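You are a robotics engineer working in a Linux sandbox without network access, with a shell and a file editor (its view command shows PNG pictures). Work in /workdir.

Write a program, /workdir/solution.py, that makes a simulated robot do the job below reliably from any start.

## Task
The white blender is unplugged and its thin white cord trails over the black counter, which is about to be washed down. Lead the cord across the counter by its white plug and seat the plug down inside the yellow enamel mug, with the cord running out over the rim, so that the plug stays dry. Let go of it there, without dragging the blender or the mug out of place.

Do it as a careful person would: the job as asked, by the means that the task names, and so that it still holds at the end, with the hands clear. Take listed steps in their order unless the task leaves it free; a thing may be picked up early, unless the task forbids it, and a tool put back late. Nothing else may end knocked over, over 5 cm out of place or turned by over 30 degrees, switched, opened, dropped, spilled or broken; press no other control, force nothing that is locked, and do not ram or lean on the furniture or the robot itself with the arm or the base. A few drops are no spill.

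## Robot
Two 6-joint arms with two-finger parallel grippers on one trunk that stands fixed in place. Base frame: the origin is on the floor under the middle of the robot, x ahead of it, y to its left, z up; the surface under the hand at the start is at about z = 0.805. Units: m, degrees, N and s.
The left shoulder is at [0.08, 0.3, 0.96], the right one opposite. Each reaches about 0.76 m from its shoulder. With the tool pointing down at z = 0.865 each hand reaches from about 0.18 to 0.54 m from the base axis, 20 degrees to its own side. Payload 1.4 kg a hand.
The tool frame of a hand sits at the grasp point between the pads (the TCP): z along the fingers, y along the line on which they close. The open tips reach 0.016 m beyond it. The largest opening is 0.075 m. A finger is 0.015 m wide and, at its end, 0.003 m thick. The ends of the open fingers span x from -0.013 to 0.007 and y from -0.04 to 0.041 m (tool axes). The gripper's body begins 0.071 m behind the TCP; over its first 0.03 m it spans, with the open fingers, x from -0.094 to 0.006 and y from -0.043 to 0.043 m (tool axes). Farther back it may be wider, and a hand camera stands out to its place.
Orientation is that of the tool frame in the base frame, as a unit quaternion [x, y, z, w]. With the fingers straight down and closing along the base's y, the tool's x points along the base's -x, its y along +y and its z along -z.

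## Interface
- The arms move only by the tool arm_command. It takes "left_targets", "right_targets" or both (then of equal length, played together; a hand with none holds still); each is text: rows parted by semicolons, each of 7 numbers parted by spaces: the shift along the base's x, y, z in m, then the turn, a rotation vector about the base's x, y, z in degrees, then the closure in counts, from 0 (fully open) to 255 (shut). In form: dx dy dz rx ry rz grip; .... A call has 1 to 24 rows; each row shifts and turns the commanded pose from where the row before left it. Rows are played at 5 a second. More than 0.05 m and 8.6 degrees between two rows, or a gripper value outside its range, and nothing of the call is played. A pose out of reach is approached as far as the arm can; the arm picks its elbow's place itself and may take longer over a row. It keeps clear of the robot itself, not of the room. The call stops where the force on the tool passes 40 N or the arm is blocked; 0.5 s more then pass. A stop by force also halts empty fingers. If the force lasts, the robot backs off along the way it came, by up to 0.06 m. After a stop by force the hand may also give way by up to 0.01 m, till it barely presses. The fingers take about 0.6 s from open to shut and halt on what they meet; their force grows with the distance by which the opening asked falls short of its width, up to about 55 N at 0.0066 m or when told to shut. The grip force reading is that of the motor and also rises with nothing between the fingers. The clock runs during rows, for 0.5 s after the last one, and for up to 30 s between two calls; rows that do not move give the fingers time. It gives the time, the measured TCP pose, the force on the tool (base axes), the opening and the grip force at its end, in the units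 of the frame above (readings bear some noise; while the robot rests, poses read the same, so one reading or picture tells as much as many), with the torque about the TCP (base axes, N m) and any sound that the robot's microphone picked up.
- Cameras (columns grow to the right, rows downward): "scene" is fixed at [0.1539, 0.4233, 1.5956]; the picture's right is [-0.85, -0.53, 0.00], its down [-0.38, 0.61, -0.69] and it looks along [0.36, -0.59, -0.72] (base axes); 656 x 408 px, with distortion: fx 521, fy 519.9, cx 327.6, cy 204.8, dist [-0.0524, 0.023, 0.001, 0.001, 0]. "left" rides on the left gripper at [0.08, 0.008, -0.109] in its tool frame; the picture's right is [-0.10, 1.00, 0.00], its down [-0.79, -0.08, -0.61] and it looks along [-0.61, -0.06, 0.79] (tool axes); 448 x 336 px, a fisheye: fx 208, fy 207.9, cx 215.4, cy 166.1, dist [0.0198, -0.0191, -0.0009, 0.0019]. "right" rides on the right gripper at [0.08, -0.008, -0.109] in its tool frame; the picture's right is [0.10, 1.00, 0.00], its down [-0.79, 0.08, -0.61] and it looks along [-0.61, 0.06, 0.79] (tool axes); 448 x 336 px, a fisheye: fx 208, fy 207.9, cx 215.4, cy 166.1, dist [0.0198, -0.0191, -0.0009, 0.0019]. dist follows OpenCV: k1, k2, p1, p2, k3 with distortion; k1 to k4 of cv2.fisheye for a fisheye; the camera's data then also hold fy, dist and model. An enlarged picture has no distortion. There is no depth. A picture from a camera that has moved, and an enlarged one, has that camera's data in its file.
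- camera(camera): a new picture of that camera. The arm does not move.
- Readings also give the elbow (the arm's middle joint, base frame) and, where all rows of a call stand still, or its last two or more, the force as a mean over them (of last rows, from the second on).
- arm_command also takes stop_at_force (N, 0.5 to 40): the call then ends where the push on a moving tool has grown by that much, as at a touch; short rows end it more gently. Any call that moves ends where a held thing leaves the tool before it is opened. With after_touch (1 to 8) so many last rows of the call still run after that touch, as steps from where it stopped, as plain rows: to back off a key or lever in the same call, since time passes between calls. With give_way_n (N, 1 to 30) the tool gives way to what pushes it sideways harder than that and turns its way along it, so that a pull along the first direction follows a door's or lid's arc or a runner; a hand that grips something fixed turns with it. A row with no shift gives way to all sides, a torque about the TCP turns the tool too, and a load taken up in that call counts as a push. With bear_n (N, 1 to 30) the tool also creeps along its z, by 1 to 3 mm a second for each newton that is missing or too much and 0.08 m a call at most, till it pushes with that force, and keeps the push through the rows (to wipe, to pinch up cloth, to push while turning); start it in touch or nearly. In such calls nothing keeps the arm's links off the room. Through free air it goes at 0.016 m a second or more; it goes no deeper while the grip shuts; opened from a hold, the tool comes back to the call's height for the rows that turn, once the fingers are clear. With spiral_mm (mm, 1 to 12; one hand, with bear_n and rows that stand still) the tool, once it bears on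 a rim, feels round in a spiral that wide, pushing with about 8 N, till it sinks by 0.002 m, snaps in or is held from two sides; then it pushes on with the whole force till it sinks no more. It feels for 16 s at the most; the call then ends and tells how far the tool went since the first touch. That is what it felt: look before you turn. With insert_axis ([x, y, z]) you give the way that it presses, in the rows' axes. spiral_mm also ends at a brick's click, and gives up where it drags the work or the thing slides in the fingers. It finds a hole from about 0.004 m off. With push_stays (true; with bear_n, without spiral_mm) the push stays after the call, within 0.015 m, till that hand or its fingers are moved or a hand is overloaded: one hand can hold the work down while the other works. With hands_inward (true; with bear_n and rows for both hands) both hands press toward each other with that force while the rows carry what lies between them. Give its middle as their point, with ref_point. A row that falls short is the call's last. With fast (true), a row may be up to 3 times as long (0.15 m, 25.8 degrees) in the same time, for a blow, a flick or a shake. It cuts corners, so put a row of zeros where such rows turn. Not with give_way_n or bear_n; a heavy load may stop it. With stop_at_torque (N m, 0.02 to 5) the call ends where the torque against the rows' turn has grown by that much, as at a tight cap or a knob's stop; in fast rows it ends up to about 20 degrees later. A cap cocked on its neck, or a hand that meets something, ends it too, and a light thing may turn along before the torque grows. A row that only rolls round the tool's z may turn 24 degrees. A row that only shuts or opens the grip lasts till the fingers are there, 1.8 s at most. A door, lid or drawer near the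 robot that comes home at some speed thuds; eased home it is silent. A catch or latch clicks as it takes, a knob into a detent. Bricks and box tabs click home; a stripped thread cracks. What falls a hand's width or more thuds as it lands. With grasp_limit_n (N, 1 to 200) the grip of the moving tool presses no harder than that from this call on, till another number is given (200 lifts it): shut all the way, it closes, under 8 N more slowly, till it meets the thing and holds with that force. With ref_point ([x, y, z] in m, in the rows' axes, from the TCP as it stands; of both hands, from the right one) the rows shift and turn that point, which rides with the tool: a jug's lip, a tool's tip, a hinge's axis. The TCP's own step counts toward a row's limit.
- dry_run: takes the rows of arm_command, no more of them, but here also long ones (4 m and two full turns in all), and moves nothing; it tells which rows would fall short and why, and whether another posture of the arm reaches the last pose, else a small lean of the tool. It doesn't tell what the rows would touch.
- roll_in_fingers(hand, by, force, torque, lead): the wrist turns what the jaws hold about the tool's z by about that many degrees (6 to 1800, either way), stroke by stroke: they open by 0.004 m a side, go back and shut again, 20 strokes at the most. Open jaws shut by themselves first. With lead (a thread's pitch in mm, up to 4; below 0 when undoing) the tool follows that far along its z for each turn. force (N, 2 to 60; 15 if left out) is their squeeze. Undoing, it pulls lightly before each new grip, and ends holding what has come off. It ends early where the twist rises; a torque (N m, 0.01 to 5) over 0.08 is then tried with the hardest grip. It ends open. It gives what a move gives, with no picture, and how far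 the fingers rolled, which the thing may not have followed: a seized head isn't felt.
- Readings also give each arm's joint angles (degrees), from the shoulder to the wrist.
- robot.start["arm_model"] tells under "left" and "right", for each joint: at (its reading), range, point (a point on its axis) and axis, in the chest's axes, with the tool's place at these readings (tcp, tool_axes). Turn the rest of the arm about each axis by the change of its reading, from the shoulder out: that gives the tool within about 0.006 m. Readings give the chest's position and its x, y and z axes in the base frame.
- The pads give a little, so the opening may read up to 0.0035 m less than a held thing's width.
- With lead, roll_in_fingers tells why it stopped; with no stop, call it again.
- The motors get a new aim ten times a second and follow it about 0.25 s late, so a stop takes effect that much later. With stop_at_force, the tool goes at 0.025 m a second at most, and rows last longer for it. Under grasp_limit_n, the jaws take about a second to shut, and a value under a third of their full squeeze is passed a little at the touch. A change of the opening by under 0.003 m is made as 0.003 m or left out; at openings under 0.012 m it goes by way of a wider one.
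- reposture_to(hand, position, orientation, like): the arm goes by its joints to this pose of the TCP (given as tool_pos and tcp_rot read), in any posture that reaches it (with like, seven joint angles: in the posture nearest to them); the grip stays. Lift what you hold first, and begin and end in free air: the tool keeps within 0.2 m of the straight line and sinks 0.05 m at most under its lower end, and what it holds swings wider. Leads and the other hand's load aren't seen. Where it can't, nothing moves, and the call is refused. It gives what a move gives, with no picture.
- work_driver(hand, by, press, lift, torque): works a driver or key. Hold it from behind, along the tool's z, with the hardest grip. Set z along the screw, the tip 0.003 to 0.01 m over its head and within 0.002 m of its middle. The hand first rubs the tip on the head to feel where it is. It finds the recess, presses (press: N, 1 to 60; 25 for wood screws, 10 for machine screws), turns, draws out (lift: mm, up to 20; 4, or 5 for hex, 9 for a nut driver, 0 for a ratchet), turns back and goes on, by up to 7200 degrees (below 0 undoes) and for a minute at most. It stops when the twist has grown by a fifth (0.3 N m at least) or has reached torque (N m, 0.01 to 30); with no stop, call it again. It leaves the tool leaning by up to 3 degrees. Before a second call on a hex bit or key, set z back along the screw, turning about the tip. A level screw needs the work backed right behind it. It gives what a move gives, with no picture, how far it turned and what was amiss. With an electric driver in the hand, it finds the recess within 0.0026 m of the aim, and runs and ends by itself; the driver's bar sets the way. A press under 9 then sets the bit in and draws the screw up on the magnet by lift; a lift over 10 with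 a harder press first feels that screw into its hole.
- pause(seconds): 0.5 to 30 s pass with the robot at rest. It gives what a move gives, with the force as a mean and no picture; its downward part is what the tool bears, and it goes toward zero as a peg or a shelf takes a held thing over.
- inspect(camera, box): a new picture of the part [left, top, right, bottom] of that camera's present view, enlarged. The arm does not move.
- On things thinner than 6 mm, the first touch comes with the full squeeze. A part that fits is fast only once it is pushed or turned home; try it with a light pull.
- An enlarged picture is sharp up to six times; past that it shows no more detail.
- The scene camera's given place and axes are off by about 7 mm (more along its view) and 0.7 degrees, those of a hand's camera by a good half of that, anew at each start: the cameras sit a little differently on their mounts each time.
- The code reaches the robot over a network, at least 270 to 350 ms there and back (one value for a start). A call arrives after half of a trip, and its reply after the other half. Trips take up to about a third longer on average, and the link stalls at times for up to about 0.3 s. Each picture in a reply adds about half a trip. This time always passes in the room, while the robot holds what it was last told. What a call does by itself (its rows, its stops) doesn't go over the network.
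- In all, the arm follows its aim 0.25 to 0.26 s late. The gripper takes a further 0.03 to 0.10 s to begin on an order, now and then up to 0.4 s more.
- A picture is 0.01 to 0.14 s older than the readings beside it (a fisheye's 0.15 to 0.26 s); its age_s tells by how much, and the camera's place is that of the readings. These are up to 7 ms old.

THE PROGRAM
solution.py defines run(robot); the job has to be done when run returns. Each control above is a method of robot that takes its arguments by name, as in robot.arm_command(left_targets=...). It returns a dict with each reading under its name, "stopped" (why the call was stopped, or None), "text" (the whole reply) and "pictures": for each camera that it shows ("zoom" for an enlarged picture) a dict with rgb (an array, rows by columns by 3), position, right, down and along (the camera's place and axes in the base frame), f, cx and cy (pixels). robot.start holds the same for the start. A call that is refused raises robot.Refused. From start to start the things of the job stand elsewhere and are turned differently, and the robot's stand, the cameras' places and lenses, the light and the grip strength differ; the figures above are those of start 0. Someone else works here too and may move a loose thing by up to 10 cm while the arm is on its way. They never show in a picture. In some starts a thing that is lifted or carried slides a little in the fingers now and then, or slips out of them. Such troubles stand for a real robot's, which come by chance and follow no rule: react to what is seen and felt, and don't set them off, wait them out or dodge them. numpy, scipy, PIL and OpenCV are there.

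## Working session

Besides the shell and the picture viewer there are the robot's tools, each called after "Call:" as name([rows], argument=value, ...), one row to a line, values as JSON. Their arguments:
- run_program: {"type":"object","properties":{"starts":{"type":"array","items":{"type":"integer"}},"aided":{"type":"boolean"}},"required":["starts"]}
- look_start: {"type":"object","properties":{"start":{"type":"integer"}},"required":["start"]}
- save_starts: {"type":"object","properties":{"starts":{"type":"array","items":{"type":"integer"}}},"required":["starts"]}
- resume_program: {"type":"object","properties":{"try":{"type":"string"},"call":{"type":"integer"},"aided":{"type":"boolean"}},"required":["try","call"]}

Start 0 reads:
time: 0.0
left_tool_pos: [0.3968, 0.3026, 0.8858]
left_tcp_rot: [0.001, 1.0, 0.005, 0.0]
left_force: [-0.3, 0.4, -0.6]
left_ft_torque: [0.02, 0.03, 0.01]
left_grip_width: 0.0749
left_grasp_force: 0.0
left_joint angles: [-0.2, 26.6, 0.0, 93.2, 60.1, 90.5, -0.3]
left_elbow: [0.198, 0.3, 1.1962]
right_tool_pos: [0.3977, -0.3003, 0.8845]
right_tcp_rot: [-0.001, 1.0, 0.004, 0.001]
right_force: [-0.4, 0.2, -0.5]
right_ft_torque: [0.04, -0.01, -0.04]
right_grip_width: 0.0749
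right_grasp_force: 0.0
right_joint angles: [-0.2, 26.8, 0.0, 93.3, 59.8, 89.5, -0.4]
right_elbow: [0.199, -0.3, 1.1959]
chest position: [0.0002, 0.0, 0.96]
chest axes: [[1.0, 0.0, 0.0], [0.0, 1.0, 0.0], [0.0, 0.0, 1.0]]
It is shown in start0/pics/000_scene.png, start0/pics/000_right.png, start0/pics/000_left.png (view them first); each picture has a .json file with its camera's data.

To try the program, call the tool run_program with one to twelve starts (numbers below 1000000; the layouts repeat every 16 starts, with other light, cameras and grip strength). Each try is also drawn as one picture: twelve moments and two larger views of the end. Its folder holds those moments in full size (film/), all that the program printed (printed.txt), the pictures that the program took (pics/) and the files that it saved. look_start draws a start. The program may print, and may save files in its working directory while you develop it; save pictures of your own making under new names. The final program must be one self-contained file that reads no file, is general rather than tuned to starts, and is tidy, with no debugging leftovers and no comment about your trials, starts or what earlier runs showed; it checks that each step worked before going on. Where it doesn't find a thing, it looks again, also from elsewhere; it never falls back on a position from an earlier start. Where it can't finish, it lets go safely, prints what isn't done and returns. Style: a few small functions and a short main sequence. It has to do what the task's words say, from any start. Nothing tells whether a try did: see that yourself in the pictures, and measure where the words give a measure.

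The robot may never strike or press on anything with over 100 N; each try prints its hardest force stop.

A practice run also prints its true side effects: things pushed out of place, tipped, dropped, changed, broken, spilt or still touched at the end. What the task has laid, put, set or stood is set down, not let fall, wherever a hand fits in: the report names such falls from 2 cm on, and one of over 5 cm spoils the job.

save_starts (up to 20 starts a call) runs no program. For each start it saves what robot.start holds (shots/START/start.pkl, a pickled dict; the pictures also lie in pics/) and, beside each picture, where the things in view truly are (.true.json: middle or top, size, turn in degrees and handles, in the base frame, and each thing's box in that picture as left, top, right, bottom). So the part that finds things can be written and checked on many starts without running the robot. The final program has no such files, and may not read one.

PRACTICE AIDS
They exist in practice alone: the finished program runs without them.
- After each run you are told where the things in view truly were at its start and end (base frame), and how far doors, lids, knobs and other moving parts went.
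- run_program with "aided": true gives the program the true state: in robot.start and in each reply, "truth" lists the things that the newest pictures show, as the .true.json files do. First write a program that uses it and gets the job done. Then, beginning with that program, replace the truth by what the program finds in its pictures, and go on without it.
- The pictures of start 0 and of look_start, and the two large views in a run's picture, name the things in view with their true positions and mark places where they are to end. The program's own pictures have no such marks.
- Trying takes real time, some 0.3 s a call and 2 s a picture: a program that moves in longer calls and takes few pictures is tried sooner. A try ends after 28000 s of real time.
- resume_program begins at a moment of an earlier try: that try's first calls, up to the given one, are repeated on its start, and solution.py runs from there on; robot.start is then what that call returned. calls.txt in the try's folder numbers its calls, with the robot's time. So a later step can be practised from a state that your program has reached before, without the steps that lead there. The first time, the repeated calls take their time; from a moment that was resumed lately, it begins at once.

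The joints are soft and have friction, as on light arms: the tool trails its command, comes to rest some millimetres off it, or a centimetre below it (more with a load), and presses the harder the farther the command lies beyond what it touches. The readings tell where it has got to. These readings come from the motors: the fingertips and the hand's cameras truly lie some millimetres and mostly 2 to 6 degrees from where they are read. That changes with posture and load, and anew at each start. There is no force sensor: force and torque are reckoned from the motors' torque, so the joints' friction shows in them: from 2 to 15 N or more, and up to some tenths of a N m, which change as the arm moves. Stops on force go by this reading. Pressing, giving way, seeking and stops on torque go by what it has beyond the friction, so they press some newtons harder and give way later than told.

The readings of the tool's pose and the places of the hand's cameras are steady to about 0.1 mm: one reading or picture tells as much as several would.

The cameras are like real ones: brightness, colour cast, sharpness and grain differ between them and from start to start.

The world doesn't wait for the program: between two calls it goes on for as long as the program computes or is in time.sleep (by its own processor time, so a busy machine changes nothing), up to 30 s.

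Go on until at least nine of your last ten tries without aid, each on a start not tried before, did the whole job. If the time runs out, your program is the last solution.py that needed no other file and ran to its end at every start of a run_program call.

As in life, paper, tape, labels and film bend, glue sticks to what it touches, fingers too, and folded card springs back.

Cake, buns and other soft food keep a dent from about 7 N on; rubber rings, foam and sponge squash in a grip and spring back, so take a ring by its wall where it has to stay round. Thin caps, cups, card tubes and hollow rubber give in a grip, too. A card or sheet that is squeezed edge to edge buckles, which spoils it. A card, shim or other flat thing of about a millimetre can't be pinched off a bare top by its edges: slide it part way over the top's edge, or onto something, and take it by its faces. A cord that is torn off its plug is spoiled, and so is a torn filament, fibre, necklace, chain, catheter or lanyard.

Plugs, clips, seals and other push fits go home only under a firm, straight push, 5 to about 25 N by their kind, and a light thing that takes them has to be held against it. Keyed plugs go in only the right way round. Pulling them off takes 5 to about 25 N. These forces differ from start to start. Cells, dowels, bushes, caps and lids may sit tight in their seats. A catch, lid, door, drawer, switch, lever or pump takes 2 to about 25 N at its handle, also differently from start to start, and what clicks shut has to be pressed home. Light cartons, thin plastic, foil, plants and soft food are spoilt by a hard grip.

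```bash
cd /workdir; ls -laR . | head -50; cat start0/pics/*.json; nproc; python3 -c "import cv2, scipy, numpy; print(cv2.__version__, scipy.__version__, numpy.__version__)"; pip list 2>/dev/null
```

```text
.:
total 16
drwxr-xr-x  4 agent agent 4096 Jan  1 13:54 .
drwxr-xr-x 22 root  root  4096 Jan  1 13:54 ..
drwxr-xr-x  2 agent agent 4096 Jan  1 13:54 pics
drwxr-xr-x  3 agent agent 4096 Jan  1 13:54 start0

./pics:
total 8
drwxr-xr-x 2 agent agent 4096 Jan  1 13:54 .
drwxr-xr-x 4 agent agent 4096 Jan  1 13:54 ..

./start0:
total 12
drwxr-xr-x 3 agent agent 4096 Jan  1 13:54 .
drwxr-xr-x 4 agent agent 4096 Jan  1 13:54 ..
drwxr-xr-x 2 agent agent 4096 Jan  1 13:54 pics

./start0/pics:
total 860
drwxr-xr-x 2 agent agent   4096 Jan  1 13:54 .
drwxr-xr-x 3 agent agent   4096 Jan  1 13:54 ..
-rw-r--r-- 1 agent agent    275 Jan  1  1970 000_left.json
-rw-r--r-- 1 agent agent 243119 Jan  1  1970 000_left.png
-rw-r--r-- 1 agent agent    274 Jan  1  1970 000_right.json
-rw-r--r-- 1 agent agent 209616 Jan  1  1970 000_right.png
-rw-r--r-- 1 agent agent    273 Jan  1  1970 000_scene.json
-rw-r--r-- 1 agent agent 397386 Jan  1  1970 000_scene.png
{"position": [0.3173, 0.3094, 0.9959], "right": [0.0999, 0.9949, 0.0078], "down": [0.7868, -0.0838, 0.6116], "along": [0.6092, -0.055, -0.7911], "f": 208.0, "cx": 215.4, "cy": 166.1, "fy": 207.9, "dist": [0.0198, -0.0191, -0.0009, 0.0019], "model": "fisheye", "age_s": 0.227}{"position": [0.3159, -0.3091, 0.9925], "right": [-0.0995, 0.995, 0.0076], "down": [0.7856, 0.0738, 0.6144], "along": [0.6107, 0.0671, -0.789], "f": 208.0, "cx": 215.4, "cy": 166.1, "fy": 207.9, "dist": [0.0198, -0.0191, -0.0009, 0.0019], "model": "fisheye", "age_s": 0.221}{"position": [0.1539, 0.4233, 1.5956], "right": [-0.851, -0.5252, 0.0], "down": [-0.3794, 0.6148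, -0.6914], "along": [0.3631, -0.5884, -0.7225], "f": 521.0, "cx": 327.6, "cy": 204.8, "fy": 519.9, "dist": [-0.0524, 0.023, 0.001, 0.001, 0], "model": "radial", "age_s": 0.112}2
4.12.0 1.16.1 2.3.5
```

View /workdir/start0/pics/000_scene.png

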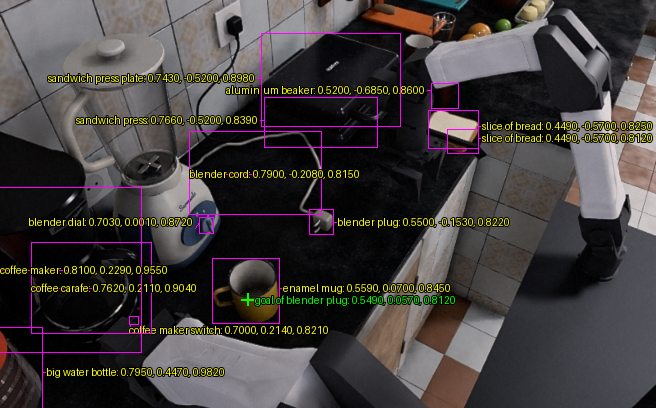

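View /workdir/start0/pics/000_right.png

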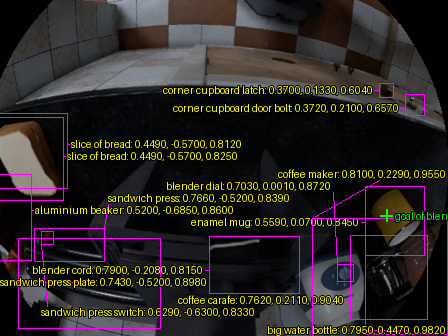

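View /workdir/start0/pics/000_left.png

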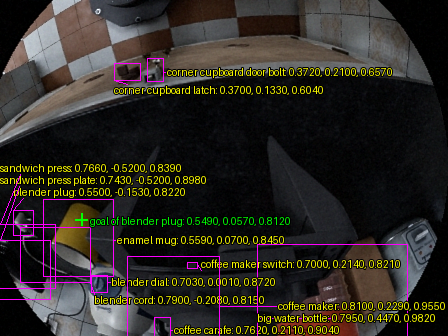

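Call:
save_starts(starts=[0,1,2,3,4,5,6,7,8,9,10,11,12,13,14,15])

```text
shots/0: start.pkl, pics/000_scene.true.json, pics/000_right.true.json, pics/000_left.true.json
shots/1: start.pkl, pics/000_scene.true.json, pics/000_right.true.json, pics/000_left.true.json
shots/2: start.pkl, pics/000_scene.true.json, pics/000_right.true.json, pics/000_left.true.json
shots/3: start.pkl, pics/000_scene.true.json, pics/000_right.true.json, pics/000_left.true.json
shots/4: start.pkl, pics/000_scene.true.json, pics/000_right.true.json, pics/000_left.true.json
shots/5: start.pkl, pics/000_scene.true.json, pics/000_right.true.json, pics/000_left.true.json
shots/6: start.pkl, pics/000_scene.true.json, pics/000_right.true.json, pics/000_left.true.json
shots/7: start.pkl, pics/000_scene.true.json, pics/000_right.true.json, pics/000_left.true.json
shots/8: start.pkl, pics/000_scene.true.json, pics/000_right.true.json, pics/000_left.true.json
shots/9: start.pkl, pics/000_scene.true.json, pics/000_right.true.json, pics/000_left.true.json
shots/10: start.pkl, pics/000_scene.true.json, pics/000_right.true.json, pics/000_left.true.json
shots/11: start.pkl, pics/000_scene.true.json, pics/000_right.true.json, pics/000_left.true.json
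shots/12: start.pkl, pics/000_scene.true.json, pics/000_right.true.json, pics/000_left.true.json
shots/13: start.pkl, pics/000_scene.true.json, pics/000_right.true.json, pics/000_left.true.json
shots/14: start.pkl, pics/000_scene.true.json, pics/000_right.true.json, pics/000_left.true.json
shots/15: start.pkl, pics/000_scene.true.json, pics/000_right.true.json, pics/000_left.true.json
```

```bash
cd /workdir; ls shots/0 shots/0/pics; cat shots/0/pics/000_scene.true.json; python3 -c "
import pickle
d=pickle.load(open('shots/0/start.pkl','rb'))
for k,v in d.items():
    if k=='pictures':
        for c,p in v.items():
            print(c,{a:(b if a!='rgb' else b.shape) for a,b in p.items()})
    else: print(k,repr(v))
"
```

```text
shots/0:
pics
start.pkl

shots/0/pics:
000_left.json
000_left.png
000_left.true.json
000_right.json
000_right.png
000_right.true.json
000_scene.json
000_scene.png
000_scene.true.json
{"time_s": 0.0, "things": [{"name": "blender plug", "centre": [0.55, -0.153, 0.822], "size": [0.034, 0.036, 0.043], "yaw": 95.0, "tilt": 90, "foot_top_z": [0.805, 0.839], "box": [309, 209, 333, 234]}, {"name": "enamel mug", "centre": [0.559, 0.07, 0.845], "size": [0.113, 0.078, 0.08], "yaw": 51.0, "tilt": 0, "foot_top_z": [0.805, 0.885], "box": [212, 258, 279, 323]}, {"name": "corner cupboard door bolt", "centre": [0.372, 0.21, 0.657], "handles": [[0.357, 0.21, 0.64]], "moves": "slides", "axis": [0.0, 0.0, -1.0], "now": 0.0, "shut_open": [0.0, 0.03]}, {"name": "slice of bread", "centre": [0.449, -0.57, 0.825], "corners": [[0.499, -0.617, 0.828], [0.494, -0.519, 0.825], [0.392, -0.532, 0.829], [0.402, -0.62, 0.828]], "top_z": 0.831, "box": [428, 110, 478, 148]}, {"name": "slice of bread", "centre": [0.449, -0.57, 0.812], "corners": [[0.495, -0.621, 0.808], [0.498, -0.523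, 0.812], [0.396, -0.527, 0.807], [0.398, -0.616, 0.808]], "top_z": 0.818, "box": [447, 129, 478, 153]}, {"name": "coffee maker switch", "centre": [0.7, 0.214, 0.821], "moves": "turns", "axis": [0.14, -0.99, 0.0], "pivot": [0.703, 0.214, 0.82], "now": -12.0, "shut_open": [-12.0, 12.0], "box": [129, 316, 138, 324]}, {"name": "corner cupboard latch", "centre": [0.37, 0.133, 0.604], "handles": [[0.362, 0.127, 0.603]], "moves": "turns", "axis": [1.0, 0.0, 0.0], "pivot": [0.38, 0.128, 0.604], "now": -0.0, "shut_open": [0.0, 90.0]}, {"name": "coffee carafe", "centre": [0.762, 0.211, 0.904], "size": [0.188, 0.14, 0.142], "yaw": -144.0, "tilt": 0, "foot_top_z": [0.833, 0.975], "box": [31, 242, 151, 333]}, {"name": "aluminium beaker", "centre": [0.52, -0.685, 0.86], "size": [0.074, 0.07, 0.11], "yaw": -90.0, "tilt": 0, "foot_top_z": [0.805, 0.915], "box": [431, 83, 458, 108]}, {"name": "sandwich press switch", "centre": [0.629, -0.63, 0.833], "handles": [[0.627, -0.63, 0.826]], "moves": "turns", "axis": [0.0, -1.0, 0.0], "pivot": [0.631, -0.63, 0.833], "now": -7.0, "shut_open": [-7.0, 7.0]}, {"name": "blender cord", "centre": [0.79, -0.208, 0.815], "corners": [[0.929, -0.066, 0.808], [0.884, 0.047, 0.825], [0.58, -0.164, 0.822], [0.741, -0.367, 0.823]], "top_z": 0.827, "box": [189, 131, 321, 214]}, {"name": "sandwich press plate", "centre": [0.743, -0.52, 0.898], "handles": [[0.583, -0.52, 0.89]], "moves": "turns", "axis": [0.0, 1.0, 0.0], "pivot": [0.884, -0.52, 0.876], "now": -0.0, "shut_open": [0.0, 100.0], "box": [261, 33, 400, 126]}, {"name": "big water bottle", "centre": [0.795, 0.447, 0.982], "size": [0.176, 0.176, 0.355], "yaw": -84.0, "tilt": 0, "foot_top_z": [0.805, 1.16], "box": [-4, 327, 42, 413]}, {"name": "sandwich press", "centre": [0.766, -0.52, 0.839], "size": [0.3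, 0.263, 0.067], "yaw": -90.0, "tilt": 0, "foot_top_z": [0.805, 0.872], "box": [264, 97, 377, 147]}, {"name": "blender dial", "centre": [0.703, 0.001, 0.872], "handles": [[0.702, 0.001, 0.872]], "moves": "turns", "axis": [0.98, 0.14, -0.1], "pivot": [0.715, 0.003, 0.871], "now": 0.0, "shut_open": [0.0, 100.0], "box": [199, 217, 213, 233]}, {"name": "coffee maker", "centre": [0.81, 0.229, 0.955], "size": [0.156, 0.215, 0.301], "yaw": -82.0, "tilt": 0, "foot_top_z": [0.805, 1.106], "box": [-4, 187, 141, 352]}]}stopped None
text 'time: 0.0\nleft_tool_pos: [0.3968, 0.3026, 0.8858]\nleft_tcp_rot: [0.001, 1.0, 0.005, 0.0]\nleft_force: [-0.3, 0.4, -0.6]\nleft_ft_torque: [0.02, 0.03, 0.01]\nleft_grip_width: 0.0749\nleft_grasp_force: 0.0\nleft_joint angles: [-0.2, 26.6, 0.0, 93.2, 60.1, 90.5, -0.3]\nleft_elbow: [0.198, 0.3, 1.1962]\nright_tool_pos: [0.3977, -0.3003, 0.8845]\nright_tcp_rot: [-0.001, 1.0, 0.004, 0.001]\nright_force: [-0.4, 0.2, -0.5]\nright_ft_torque: [0.04, -0.01, -0.04]\nright_grip_width: 0.0749\nright_grasp_force: 0.0\nright_joint angles: [-0.2, 26.8, 0.0, 93.3, 59.8, 89.5, -0.4]\nright_elbow: [0.199, -0.3, 1.1959]\nchest position: [0.0002, 0.0, 0.96]\nchest axes: [[1.0, 0.0, 0.0], [0.0, 1.0, 0.0], [0.0, 0.0, 1.0]]'
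time 0.0
left_tool_pos [0.3968, 0.3026, 0.8858]
left_tcp_rot [0.001, 1.0, 0.005, 0.0]
left_force [-0.3, 0.4, -0.6]
left_ft_torque [0.02, 0.03, 0.01]
left_grip_width 0.0749
left_grasp_force 0.0
left_joint angles [-0.2, 26.6, 0.0, 93.2, 60.1, 90.5, -0.3]
left_elbow [0.198, 0.3, 1.1962]
right_tool_pos [0.3977, -0.3003, 0.8845]
right_tcp_rot [-0.001, 1.0, 0.004, 0.001]
right_force [-0.4, 0.2, -0.5]
right_ft_torque [0.04, -0.01, -0.04]
right_grip_width 0.0749
right_grasp_force 0.0
right_joint angles [-0.2, 26.8, 0.0, 93.3, 59.8, 89.5, -0.4]
right_elbow [0.199, -0.3, 1.1959]
chest position [0.0002, 0.0, 0.96]
chest axes [[1.0, 0.0, 0.0], [0.0, 1.0, 0.0], [0.0, 0.0, 1.0]]
scene {'position': array([0.1539, 0.4233, 1.5956]), 'right': array([-0.851 , -0.5252,  0.    ]), 'down': array([-0.3794,  0.6148, -0.6914]), 'along': array([ 0.3631, -0.5884, -0.7225]), 'f': 521.0, 'cx': 327.6, 'cy': 204.8, 'fy': 519.9, 'dist': array([-0.0524,  0.023 ,  0.001 ,  0.001 ,  0.    ]), 'model': 'radial', 'age_s': 0.112, 'rgb': (408, 656, 3)}
right {'position': array([ 0.3159, -0.3091,  0.9925]), 'right': array([-0.0995,  0.995 ,  0.0076]), 'down': array([0.7856, 0.0738, 0.6144]), 'along': array([ 0.6107,  0.0671, -0.789 ]), 'f': 208.0, 'cx': 215.4, 'cy': 166.1, 'fy': 207.9, 'dist': array([ 0.0198, -0.0191, -0.0009,  0.0019]), 'model': 'fisheye', 'age_s': 0.221, 'rgb': (336, 448, 3)}
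left {'position': array([0.3173, 0.3094, 0.9959]), 'right': array([0.0999, 0.9949, 0.0078]), 'down': array([ 0.7868, -0.0838,  0.6116]), 'along': array([ 0.6092, -0.055 , -0.7911]), 'f': 208.0, 'cx': 215.4, 'cy': 166.1, 'fy': 207.9, 'dist': array([ 0.0198, -0.0191, -0.0009,  0.0019]), 'model': 'fisheye', 'age_s': 0.227, 'rgb': (336, 448, 3)}
arm_model {'left': {'at': [-0.18, 26.61, 0.0, 93.24, 60.12, 90.48, -0.28], 'range': [[-148.0, 173.0], [-88.0, 118.0], [0.0, 0.0], [2.0, 175.0], [-88.0, 88.0], [2.0, 178.0], [-118.0, 118.0]], 'point': [[0.06, 0.3, -0.0409], [0.08, 0.3, 0.0], [0.08, 0.3, 0.0], [0.1983, 0.3004, 0.236], [0.4406, 0.3012, 0.1661], [0.4801, 0.3013, 0.0921], [0.4407, 0.3015, 0.0568]], 'axis': [[0.0, 0.0, -1.0], [-0.0031, 1.0, 0.0], [0.0, 0.0, 0.0], [-0.0031, 1.0, 0.0], [-0.0031, 1.0, 0.0], [1.0, 0.0031, 0.0004], [-0.0004, -0.0084, 1.0]], 'slides': [False, False, False, False, False, False, False], 'tcp': [0.3967, 0.3027, -0.0742], 'tool_axes': [[-1.0, 0.0017, -0.0004], [0.0017, 1.0, 0.0084], [0.0004, 0.0084, -1.0]]}, 'right': {'at': [-0.22, 26.78, 0.0, 93.29, 59.81, 89.54, -0.35], 'range': [[-148.0, 173.0], [-88.0, 118.0], [0.0, 0.0], [2.0, 175.0], [-88.0, 88.0], [2.0, 178.0], [-118.0, 118.0]], 'point': [[0.06, -0.3, -0.0409], [0.08, -0.3001, 0.0], [0.08, -0.3001, 0.0], [0.1989, -0.3005, 0.2357], [0.441, -0.3014, 0.1649], [0.4807, -0.3016, 0.091], [0.4413, -0.3011, 0.0556]], 'axis': [[0.0, 0.0, 1.0], [0.0038, 1.0, 0.0], [0.0, 0.0, 0.0], [0.0038, 1.0, 0.0], [0.0038, 1.0, 0.0], [-1.0, 0.0038, -0.0022], [0.0022, 0.008, -1.0]], 'slides': [False, False, False, False, False, False, False], 'tcp': [0.3976, -0.3002, -0.0755], 'tool_axes': [[-1.0, -0.0024, -0.0022], [-0.0024, 1.0, 0.008], [0.0022, 0.008, -1.0]]}}
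```

```bash
cd /workdir; mkdir -p viz; python3 -c "
import pickle, numpy as np
from PIL import Image
ims=[pickle.load(open(f'shots/{i}/start.pkl','rb'))['pictures']['scene']['rgb'] for i in range(16)]
for k in range(4):
    a=ims[4*k:4*k+4]
    Image.fromarray(np.vstack([np.hstack(a[:2]),np.hstack(a[2:])])).save(f'viz/m{k}.png')
"
```

```text
(no output)
```

View /workdir/viz/m0.png

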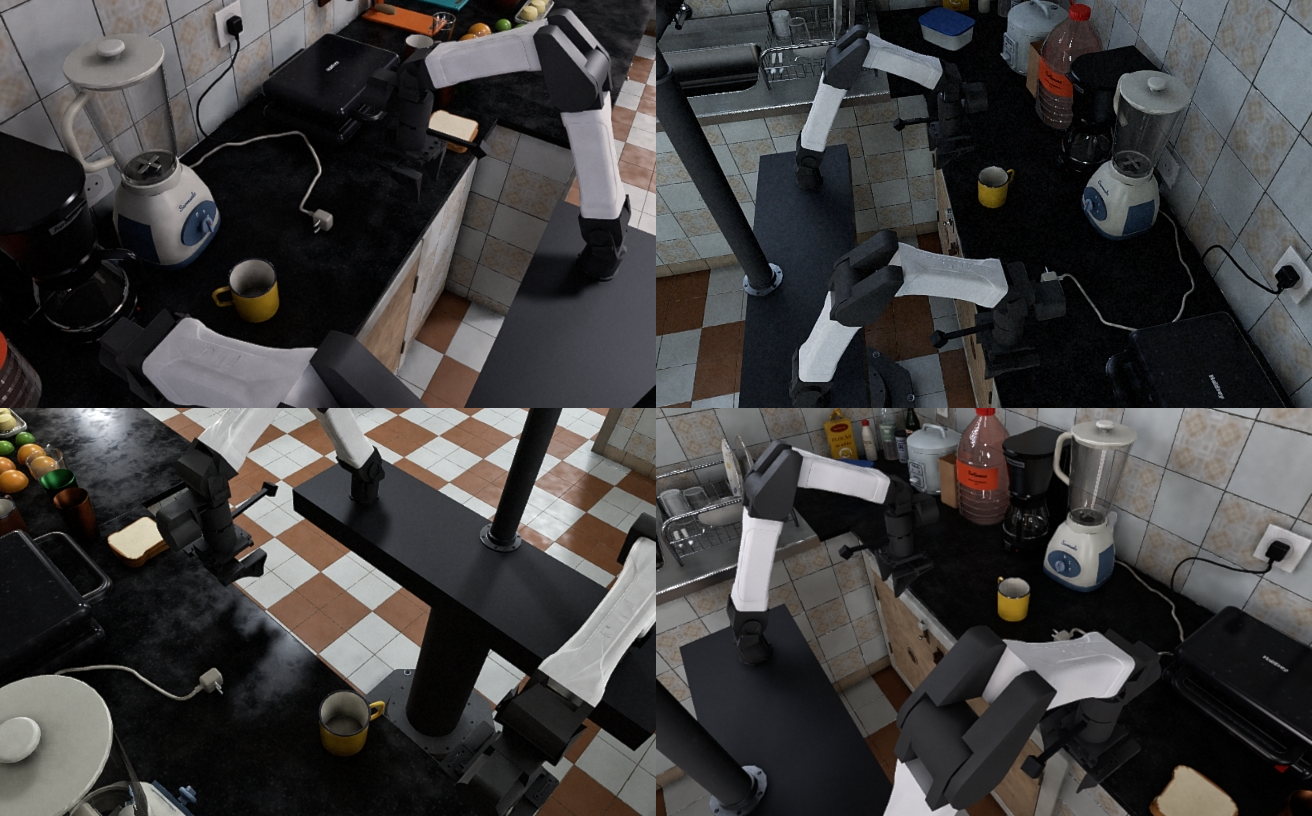

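View /workdir/viz/m1.png

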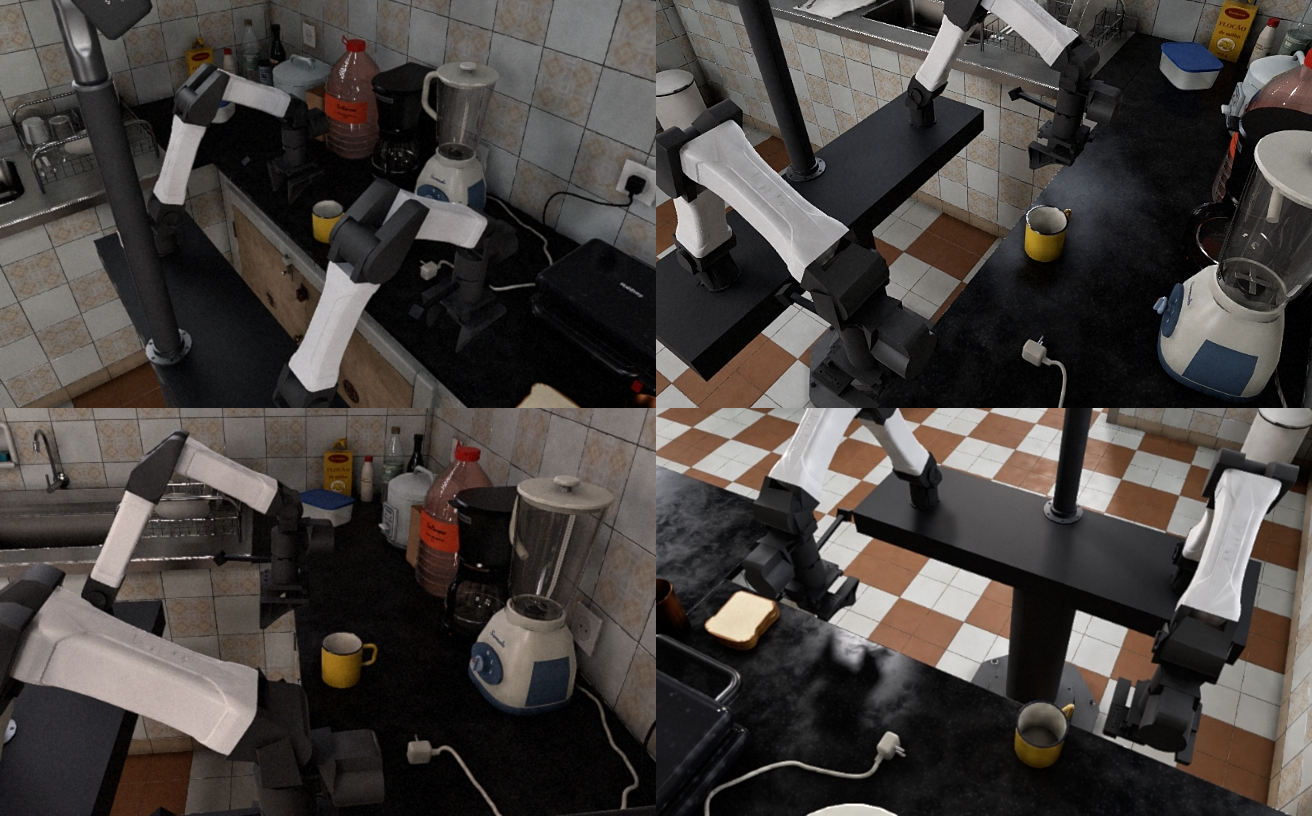

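View /workdir/viz/m2.png

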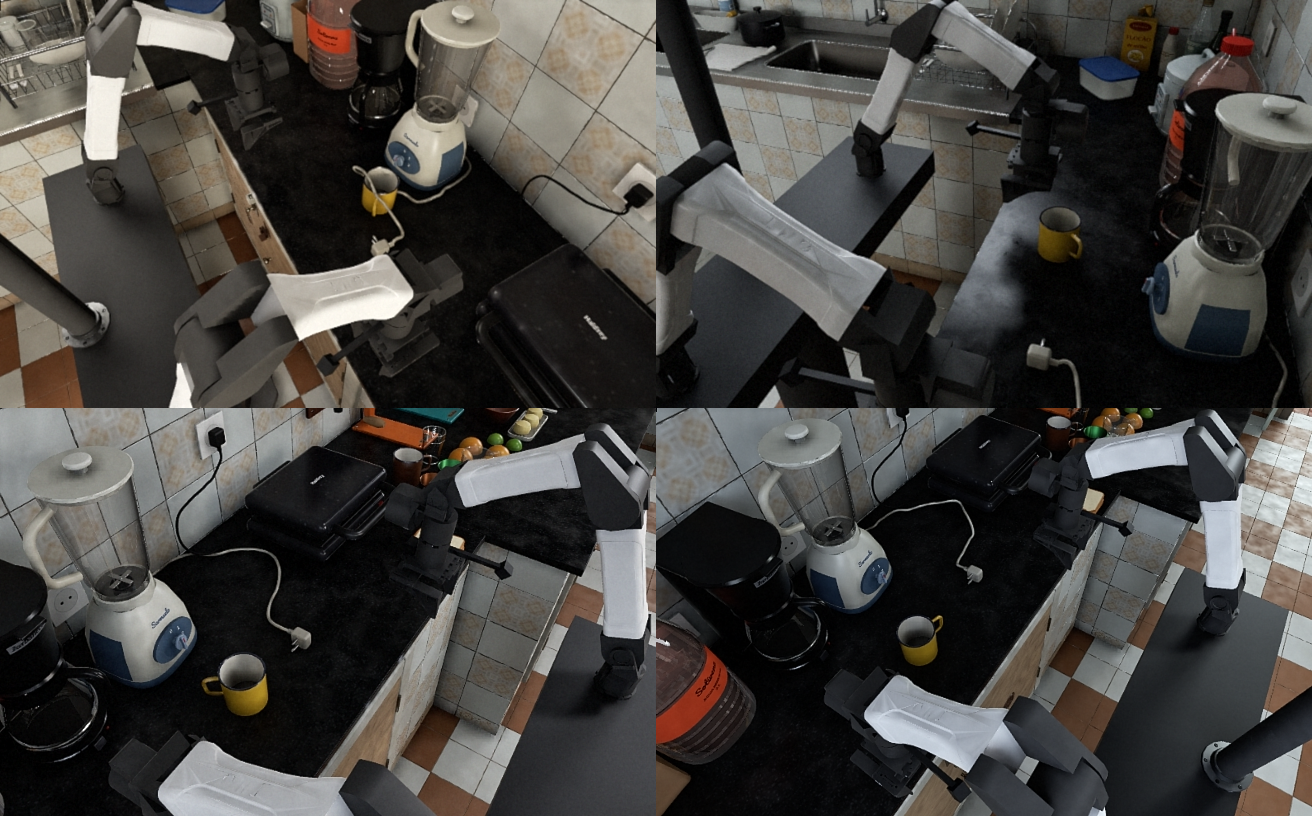

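View /workdir/viz/m3.png

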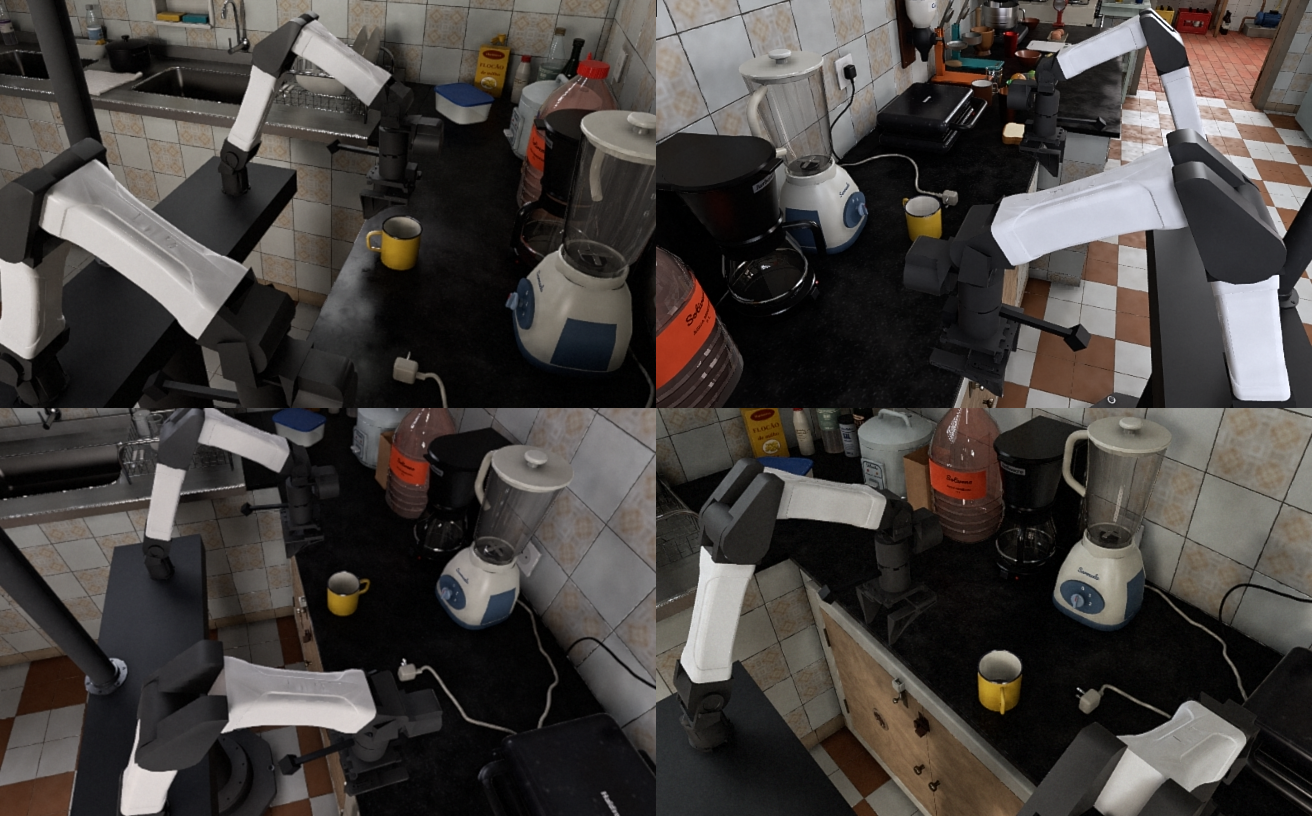

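```bash
cd /workdir; python3 -c "
import json,pickle
for i in range(16):
    d=pickle.load(open(f'shots/{i}/start.pkl','rb'))
    T={}
    for c in ['scene','left','right']:
        for t in json.load(open(f'shots/{i}/pics/000_{c}.true.json'))['things']: T.setdefault(t['name'],t)
    print(i, d['left_tool_pos'], d['pictures']['scene']['position'], d['pictures']['scene']['along'])
    for n in ['blender plug','enamel mug','blender dial','blender cord','blender']:
        if n in T: print('    ',{k:v for k,v in T[n].items() if k in('name','centre','size','yaw','tilt','corners','foot_top_z')})
"
```

```text
0 [0.3968, 0.3026, 0.8858] [0.1539 0.4233 1.5956] [ 0.3631 -0.5884 -0.7225]
     {'name': 'blender plug', 'centre': [0.55, -0.153, 0.822], 'size': [0.034, 0.036, 0.043], 'yaw': 95.0, 'tilt': 90, 'foot_top_z': [0.805, 0.839]}
     {'name': 'enamel mug', 'centre': [0.559, 0.07, 0.845], 'size': [0.113, 0.078, 0.08], 'yaw': 51.0, 'tilt': 0, 'foot_top_z': [0.805, 0.885]}
     {'name': 'blender dial', 'centre': [0.703, 0.001, 0.872]}
     {'name': 'blender cord', 'centre': [0.79, -0.208, 0.815], 'corners': [[0.929, -0.066, 0.808], [0.884, 0.047, 0.825], [0.58, -0.164, 0.822], [0.741, -0.367, 0.823]]}
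1 [0.3977, 0.2996, 0.8857] [ 0.291  -0.7452  1.8447] [ 0.1348  0.6449 -0.7523]
     {'name': 'blender plug', 'centre': [0.6, -0.103, 0.822], 'size': [0.034, 0.036, 0.043], 'yaw': 95.0, 'tilt': 90, 'foot_top_z': [0.805, 0.839]}
     {'name': 'enamel mug', 'centre': [0.55, 0.195, 0.845], 'size': [0.113, 0.078, 0.08], 'yaw': 24.0, 'tilt': 0, 'foot_top_z': [0.805, 0.885]}
     {'name': 'blender dial', 'centre': [0.753, 0.051, 0.872]}
2 [0.398, 0.298, 0.885] [0.7909 0.3288 1.617 ] [-0.4466 -0.451  -0.7727]
     {'name': 'blender plug', 'centre': [0.6, -0.153, 0.822], 'size': [0.034, 0.036, 0.043], 'yaw': 95.0, 'tilt': 90, 'foot_top_z': [0.805, 0.839]}
     {'name': 'enamel mug', 'centre': [0.484, 0.075, 0.845], 'size': [0.113, 0.078, 0.08], 'yaw': 158.0, 'tilt': 0, 'foot_top_z': [0.805, 0.885]}
3 [0.3985, 0.2996, 0.8851] [ 0.117  -0.4652  1.517 ] [ 0.4436  0.5812 -0.6823]
     {'name': 'blender plug', 'centre': [0.65, -0.053, 0.822], 'size': [0.034, 0.036, 0.043], 'yaw': 106.0, 'tilt': 90, 'foot_top_z': [0.805, 0.839]}
     {'name': 'enamel mug', 'centre': [0.637, 0.114, 0.845], 'size': [0.113, 0.078, 0.08], 'yaw': 82.0, 'tilt': 0, 'foot_top_z': [0.805, 0.885]}
4 [0.3972, 0.2996, 0.8848] [-0.1657 -0.7345  1.6666] [ 0.472   0.6599 -0.5846]
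     {'name': 'blender plug', 'centre': [0.55, -0.103, 0.822], 'size': [0.034, 0.036, 0.043], 'yaw': 95.0, 'tilt': 90, 'foot_top_z': [0.805, 0.839]}
     {'name': 'enamel mug', 'centre': [0.464, 0.153, 0.845], 'size': [0.113, 0.078, 0.08], 'yaw': -41.0, 'tilt': 0, 'foot_top_z': [0.805, 0.885]}
     {'name': 'blender dial', 'centre': [0.703, 0.051, 0.872]}
     {'name': 'blender cord', 'centre': [0.79, -0.158, 0.815], 'corners': [[0.929, -0.016, 0.808], [0.884, 0.097, 0.825], [0.58, -0.114, 0.822], [0.741, -0.317, 0.823]]}
5 [0.3985, 0.2997, 0.8855] [ 0.7397 -0.4977  1.5288] [-0.3882  0.6194 -0.6824]
     {'name': 'blender plug', 'centre': [0.6, -0.103, 0.822], 'size': [0.034, 0.036, 0.043], 'yaw': 95.0, 'tilt': 90, 'foot_top_z': [0.805, 0.839]}
     {'name': 'enamel mug', 'centre': [0.507, 0.136, 0.845], 'size': [0.113, 0.078, 0.08], 'yaw': 72.0, 'tilt': 0, 'foot_top_z': [0.805, 0.885]}
     {'name': 'blender dial', 'centre': [0.753, 0.051, 0.872]}
6 [0.399, 0.3027, 0.8853] [ 0.4218 -0.6498  1.4513] [ 0.0873  0.8548 -0.5115]
     {'name': 'blender plug', 'centre': [0.65, -0.053, 0.822], 'size': [0.034, 0.036, 0.043], 'yaw': 95.0, 'tilt': 90, 'foot_top_z': [0.805, 0.839]}
     {'name': 'enamel mug', 'centre': [0.569, 0.177, 0.845], 'size': [0.113, 0.078, 0.08], 'yaw': 3.0, 'tilt': 0, 'foot_top_z': [0.805, 0.885]}
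7 [0.3965, 0.3007, 0.8848] [0.8659 0.2332 1.6098] [-0.5729 -0.2742 -0.7724]
     {'name': 'blender plug', 'centre': [0.6, -0.053, 0.822], 'size': [0.034, 0.036, 0.043], 'yaw': 95.0, 'tilt': 90, 'foot_top_z': [0.805, 0.839]}
     {'name': 'enamel mug', 'centre': [0.469, 0.164, 0.845], 'size': [0.113, 0.078, 0.08], 'yaw': 153.0, 'tilt': 0, 'foot_top_z': [0.805, 0.885]}
     {'name': 'blender dial', 'centre': [0.753, 0.101, 0.872]}
8 [0.3974, 0.3031, 0.885] [ 0.2334 -0.4485  1.6092] [ 0.2897  0.5131 -0.808 ]
     {'name': 'blender plug', 'centre': [0.55, -0.102, 0.822], 'size': [0.034, 0.036, 0.043], 'yaw': -78.0, 'tilt': 90, 'foot_top_z': [0.805, 0.839]}
     {'name': 'enamel mug', 'centre': [0.613, -0.001, 0.845], 'size': [0.113, 0.078, 0.08], 'yaw': -134.0, 'tilt': 0, 'foot_top_z': [0.805, 0.885]}
     {'name': 'blender dial', 'centre': [0.703, 0.051, 0.872]}
     {'name': 'blender cord', 'centre': [0.71, -0.004, 0.831], 'corners': [[0.895, -0.013, 0.808], [0.884, 0.097, 0.825], [0.604, 0.095, 0.857], [0.58, -0.114, 0.822]]}
9 [0.3982, 0.2999, 0.8864] [ 0.624  -0.5785  1.4956] [-0.2526  0.7667 -0.5902]
     {'name': 'blender plug', 'centre': [0.55, -0.053, 0.822], 'size': [0.034, 0.036, 0.043], 'yaw': 95.0, 'tilt': 90, 'foot_top_z': [0.805, 0.839]}
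     {'name': 'enamel mug', 'centre': [0.533, 0.211, 0.845], 'size': [0.113, 0.078, 0.08], 'yaw': -43.0, 'tilt': 0, 'foot_top_z': [0.805, 0.885]}
     {'name': 'blender dial', 'centre': [0.703, 0.101, 0.872]}
     {'name': 'blender cord', 'centre': [0.79, -0.108, 0.815], 'corners': [[0.929, 0.034, 0.808], [0.884, 0.147, 0.825], [0.58, -0.064, 0.822], [0.741, -0.267, 0.823]]}
10 [0.3974, 0.2998, 0.8852] [0.1909 0.4305 1.5989] [ 0.3751 -0.5838 -0.72  ]
     {'name': 'blender plug', 'centre': [0.6, -0.103, 0.822], 'size': [0.034, 0.036, 0.043], 'yaw': 81.0, 'tilt': 90, 'foot_top_z': [0.805, 0.839]}
     {'name': 'enamel mug', 'centre': [0.621, 0.059, 0.845], 'size': [0.113, 0.078, 0.08], 'yaw': 42.0, 'tilt': 0, 'foot_top_z': [0.805, 0.885]}
     {'name': 'blender dial', 'centre': [0.753, 0.051, 0.872]}
11 [0.3967, 0.2988, 0.8854] [0.1992 0.422  1.6116] [ 0.3153 -0.4973 -0.8083]
     {'name': 'blender plug', 'centre': [0.6, -0.153, 0.822], 'size': [0.034, 0.036, 0.043], 'yaw': 95.0, 'tilt': 90, 'foot_top_z': [0.805, 0.839]}
     {'name': 'enamel mug', 'centre': [0.582, 0.065, 0.845], 'size': [0.113, 0.078, 0.08], 'yaw': -102.0, 'tilt': 0, 'foot_top_z': [0.805, 0.885]}
12 [0.3951, 0.2999, 0.8866] [ 0.6073 -0.5923  1.4712] [-0.267   0.7814 -0.5641]
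     {'name': 'blender plug', 'centre': [0.55, -0.053, 0.822], 'size': [0.034, 0.036, 0.043], 'yaw': 95.0, 'tilt': 90, 'foot_top_z': [0.805, 0.839]}
     {'name': 'enamel mug', 'centre': [0.461, 0.229, 0.845], 'size': [0.113, 0.078, 0.08], 'yaw': -158.0, 'tilt': 0, 'foot_top_z': [0.805, 0.885]}
     {'name': 'blender dial', 'centre': [0.703, 0.101, 0.872]}
     {'name': 'blender', 'centre': [0.8, 0.115, 0.893], 'size': [0.18, 0.171, 0.176], 'yaw': -82.0, 'tilt': 0, 'foot_top_z': [0.805, 0.981]}
13 [0.3962, 0.301, 0.8849] [0.3374 0.6597 1.4383] [ 0.2213 -0.7713 -0.5967]
     {'name': 'blender plug', 'centre': [0.65, -0.153, 0.822], 'size': [0.034, 0.036, 0.043], 'yaw': 81.0, 'tilt': 90, 'foot_top_z': [0.805, 0.839]}
     {'name': 'enamel mug', 'centre': [0.682, -0.041, 0.845], 'size': [0.113, 0.078, 0.08], 'yaw': -26.0, 'tilt': 0, 'foot_top_z': [0.805, 0.885]}
14 [0.3971, 0.3011, 0.8848] [ 0.3274 -0.5017  1.5963] [ 0.1349  0.6039 -0.7855]
     {'name': 'blender plug', 'centre': [0.6, -0.103, 0.822], 'size': [0.034, 0.036, 0.043], 'yaw': 95.0, 'tilt': 90, 'foot_top_z': [0.805, 0.839]}
     {'name': 'enamel mug', 'centre': [0.527, 0.13, 0.845], 'size': [0.113, 0.078, 0.08], 'yaw': 8.0, 'tilt': 0, 'foot_top_z': [0.805, 0.885]}
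     {'name': 'blender dial', 'centre': [0.753, 0.051, 0.872]}
15 [0.3983, 0.2995, 0.8853] [ 0.054  -0.3723  1.5777] [ 0.5105  0.5516 -0.6597]
     {'name': 'blender plug', 'centre': [0.6, -0.053, 0.822], 'size': [0.034, 0.036, 0.043], 'yaw': 95.0, 'tilt': 90, 'foot_top_z': [0.805, 0.839]}
     {'name': 'enamel mug', 'centre': [0.488, 0.057, 0.845], 'size': [0.113, 0.078, 0.08], 'yaw': -129.0, 'tilt': 0, 'foot_top_z': [0.805, 0.885]}
     {'name': 'blender dial', 'centre': [0.753, 0.101, 0.872]}
```

```bash
cd /workdir; python3 -c "
import pickle, numpy as np, json, cv2
from PIL import Image
tiles=[];t2=[]
for i in range(16):
    im=pickle.load(open(f'shots/{i}/start.pkl','rb'))['pictures']['scene']['rgb']
    T={t['name']:t for t in json.load(open(f'shots/{i}/pics/000_scene.true.json'))['things']}
    for n,L,h in (('blender plug',tiles,32),('enamel mug',t2,50)):
        if n in T and 'box' in T[n]:
            b=T[n]['box']; cx,cy=(b[0]+b[2])//2,(b[1]+b[3])//2
            p=cv2.copyMakeBorder(im,80,80,80,80,cv2.BORDER_CONSTANT)
            c=p[cy+80-h:cy+80+h,cx+80-h:cx+80+h]
            c=(255*(c/255.)**0.7).astype(np.uint8)
            L.append(cv2.resize(c,(300,300),interpolation=cv2.INTER_CUBIC))
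        else: L.append(np.zeros((300,300,3),np.uint8))
for L,n in((tiles,'plugs'),(t2,'mugs')):
    Image.fromarray(np.vstack([np.hstack(L[4*k:4*k+4]) for k in range(4)])).save(f'viz/{n}.png')
"
```

```text
(no output)
```

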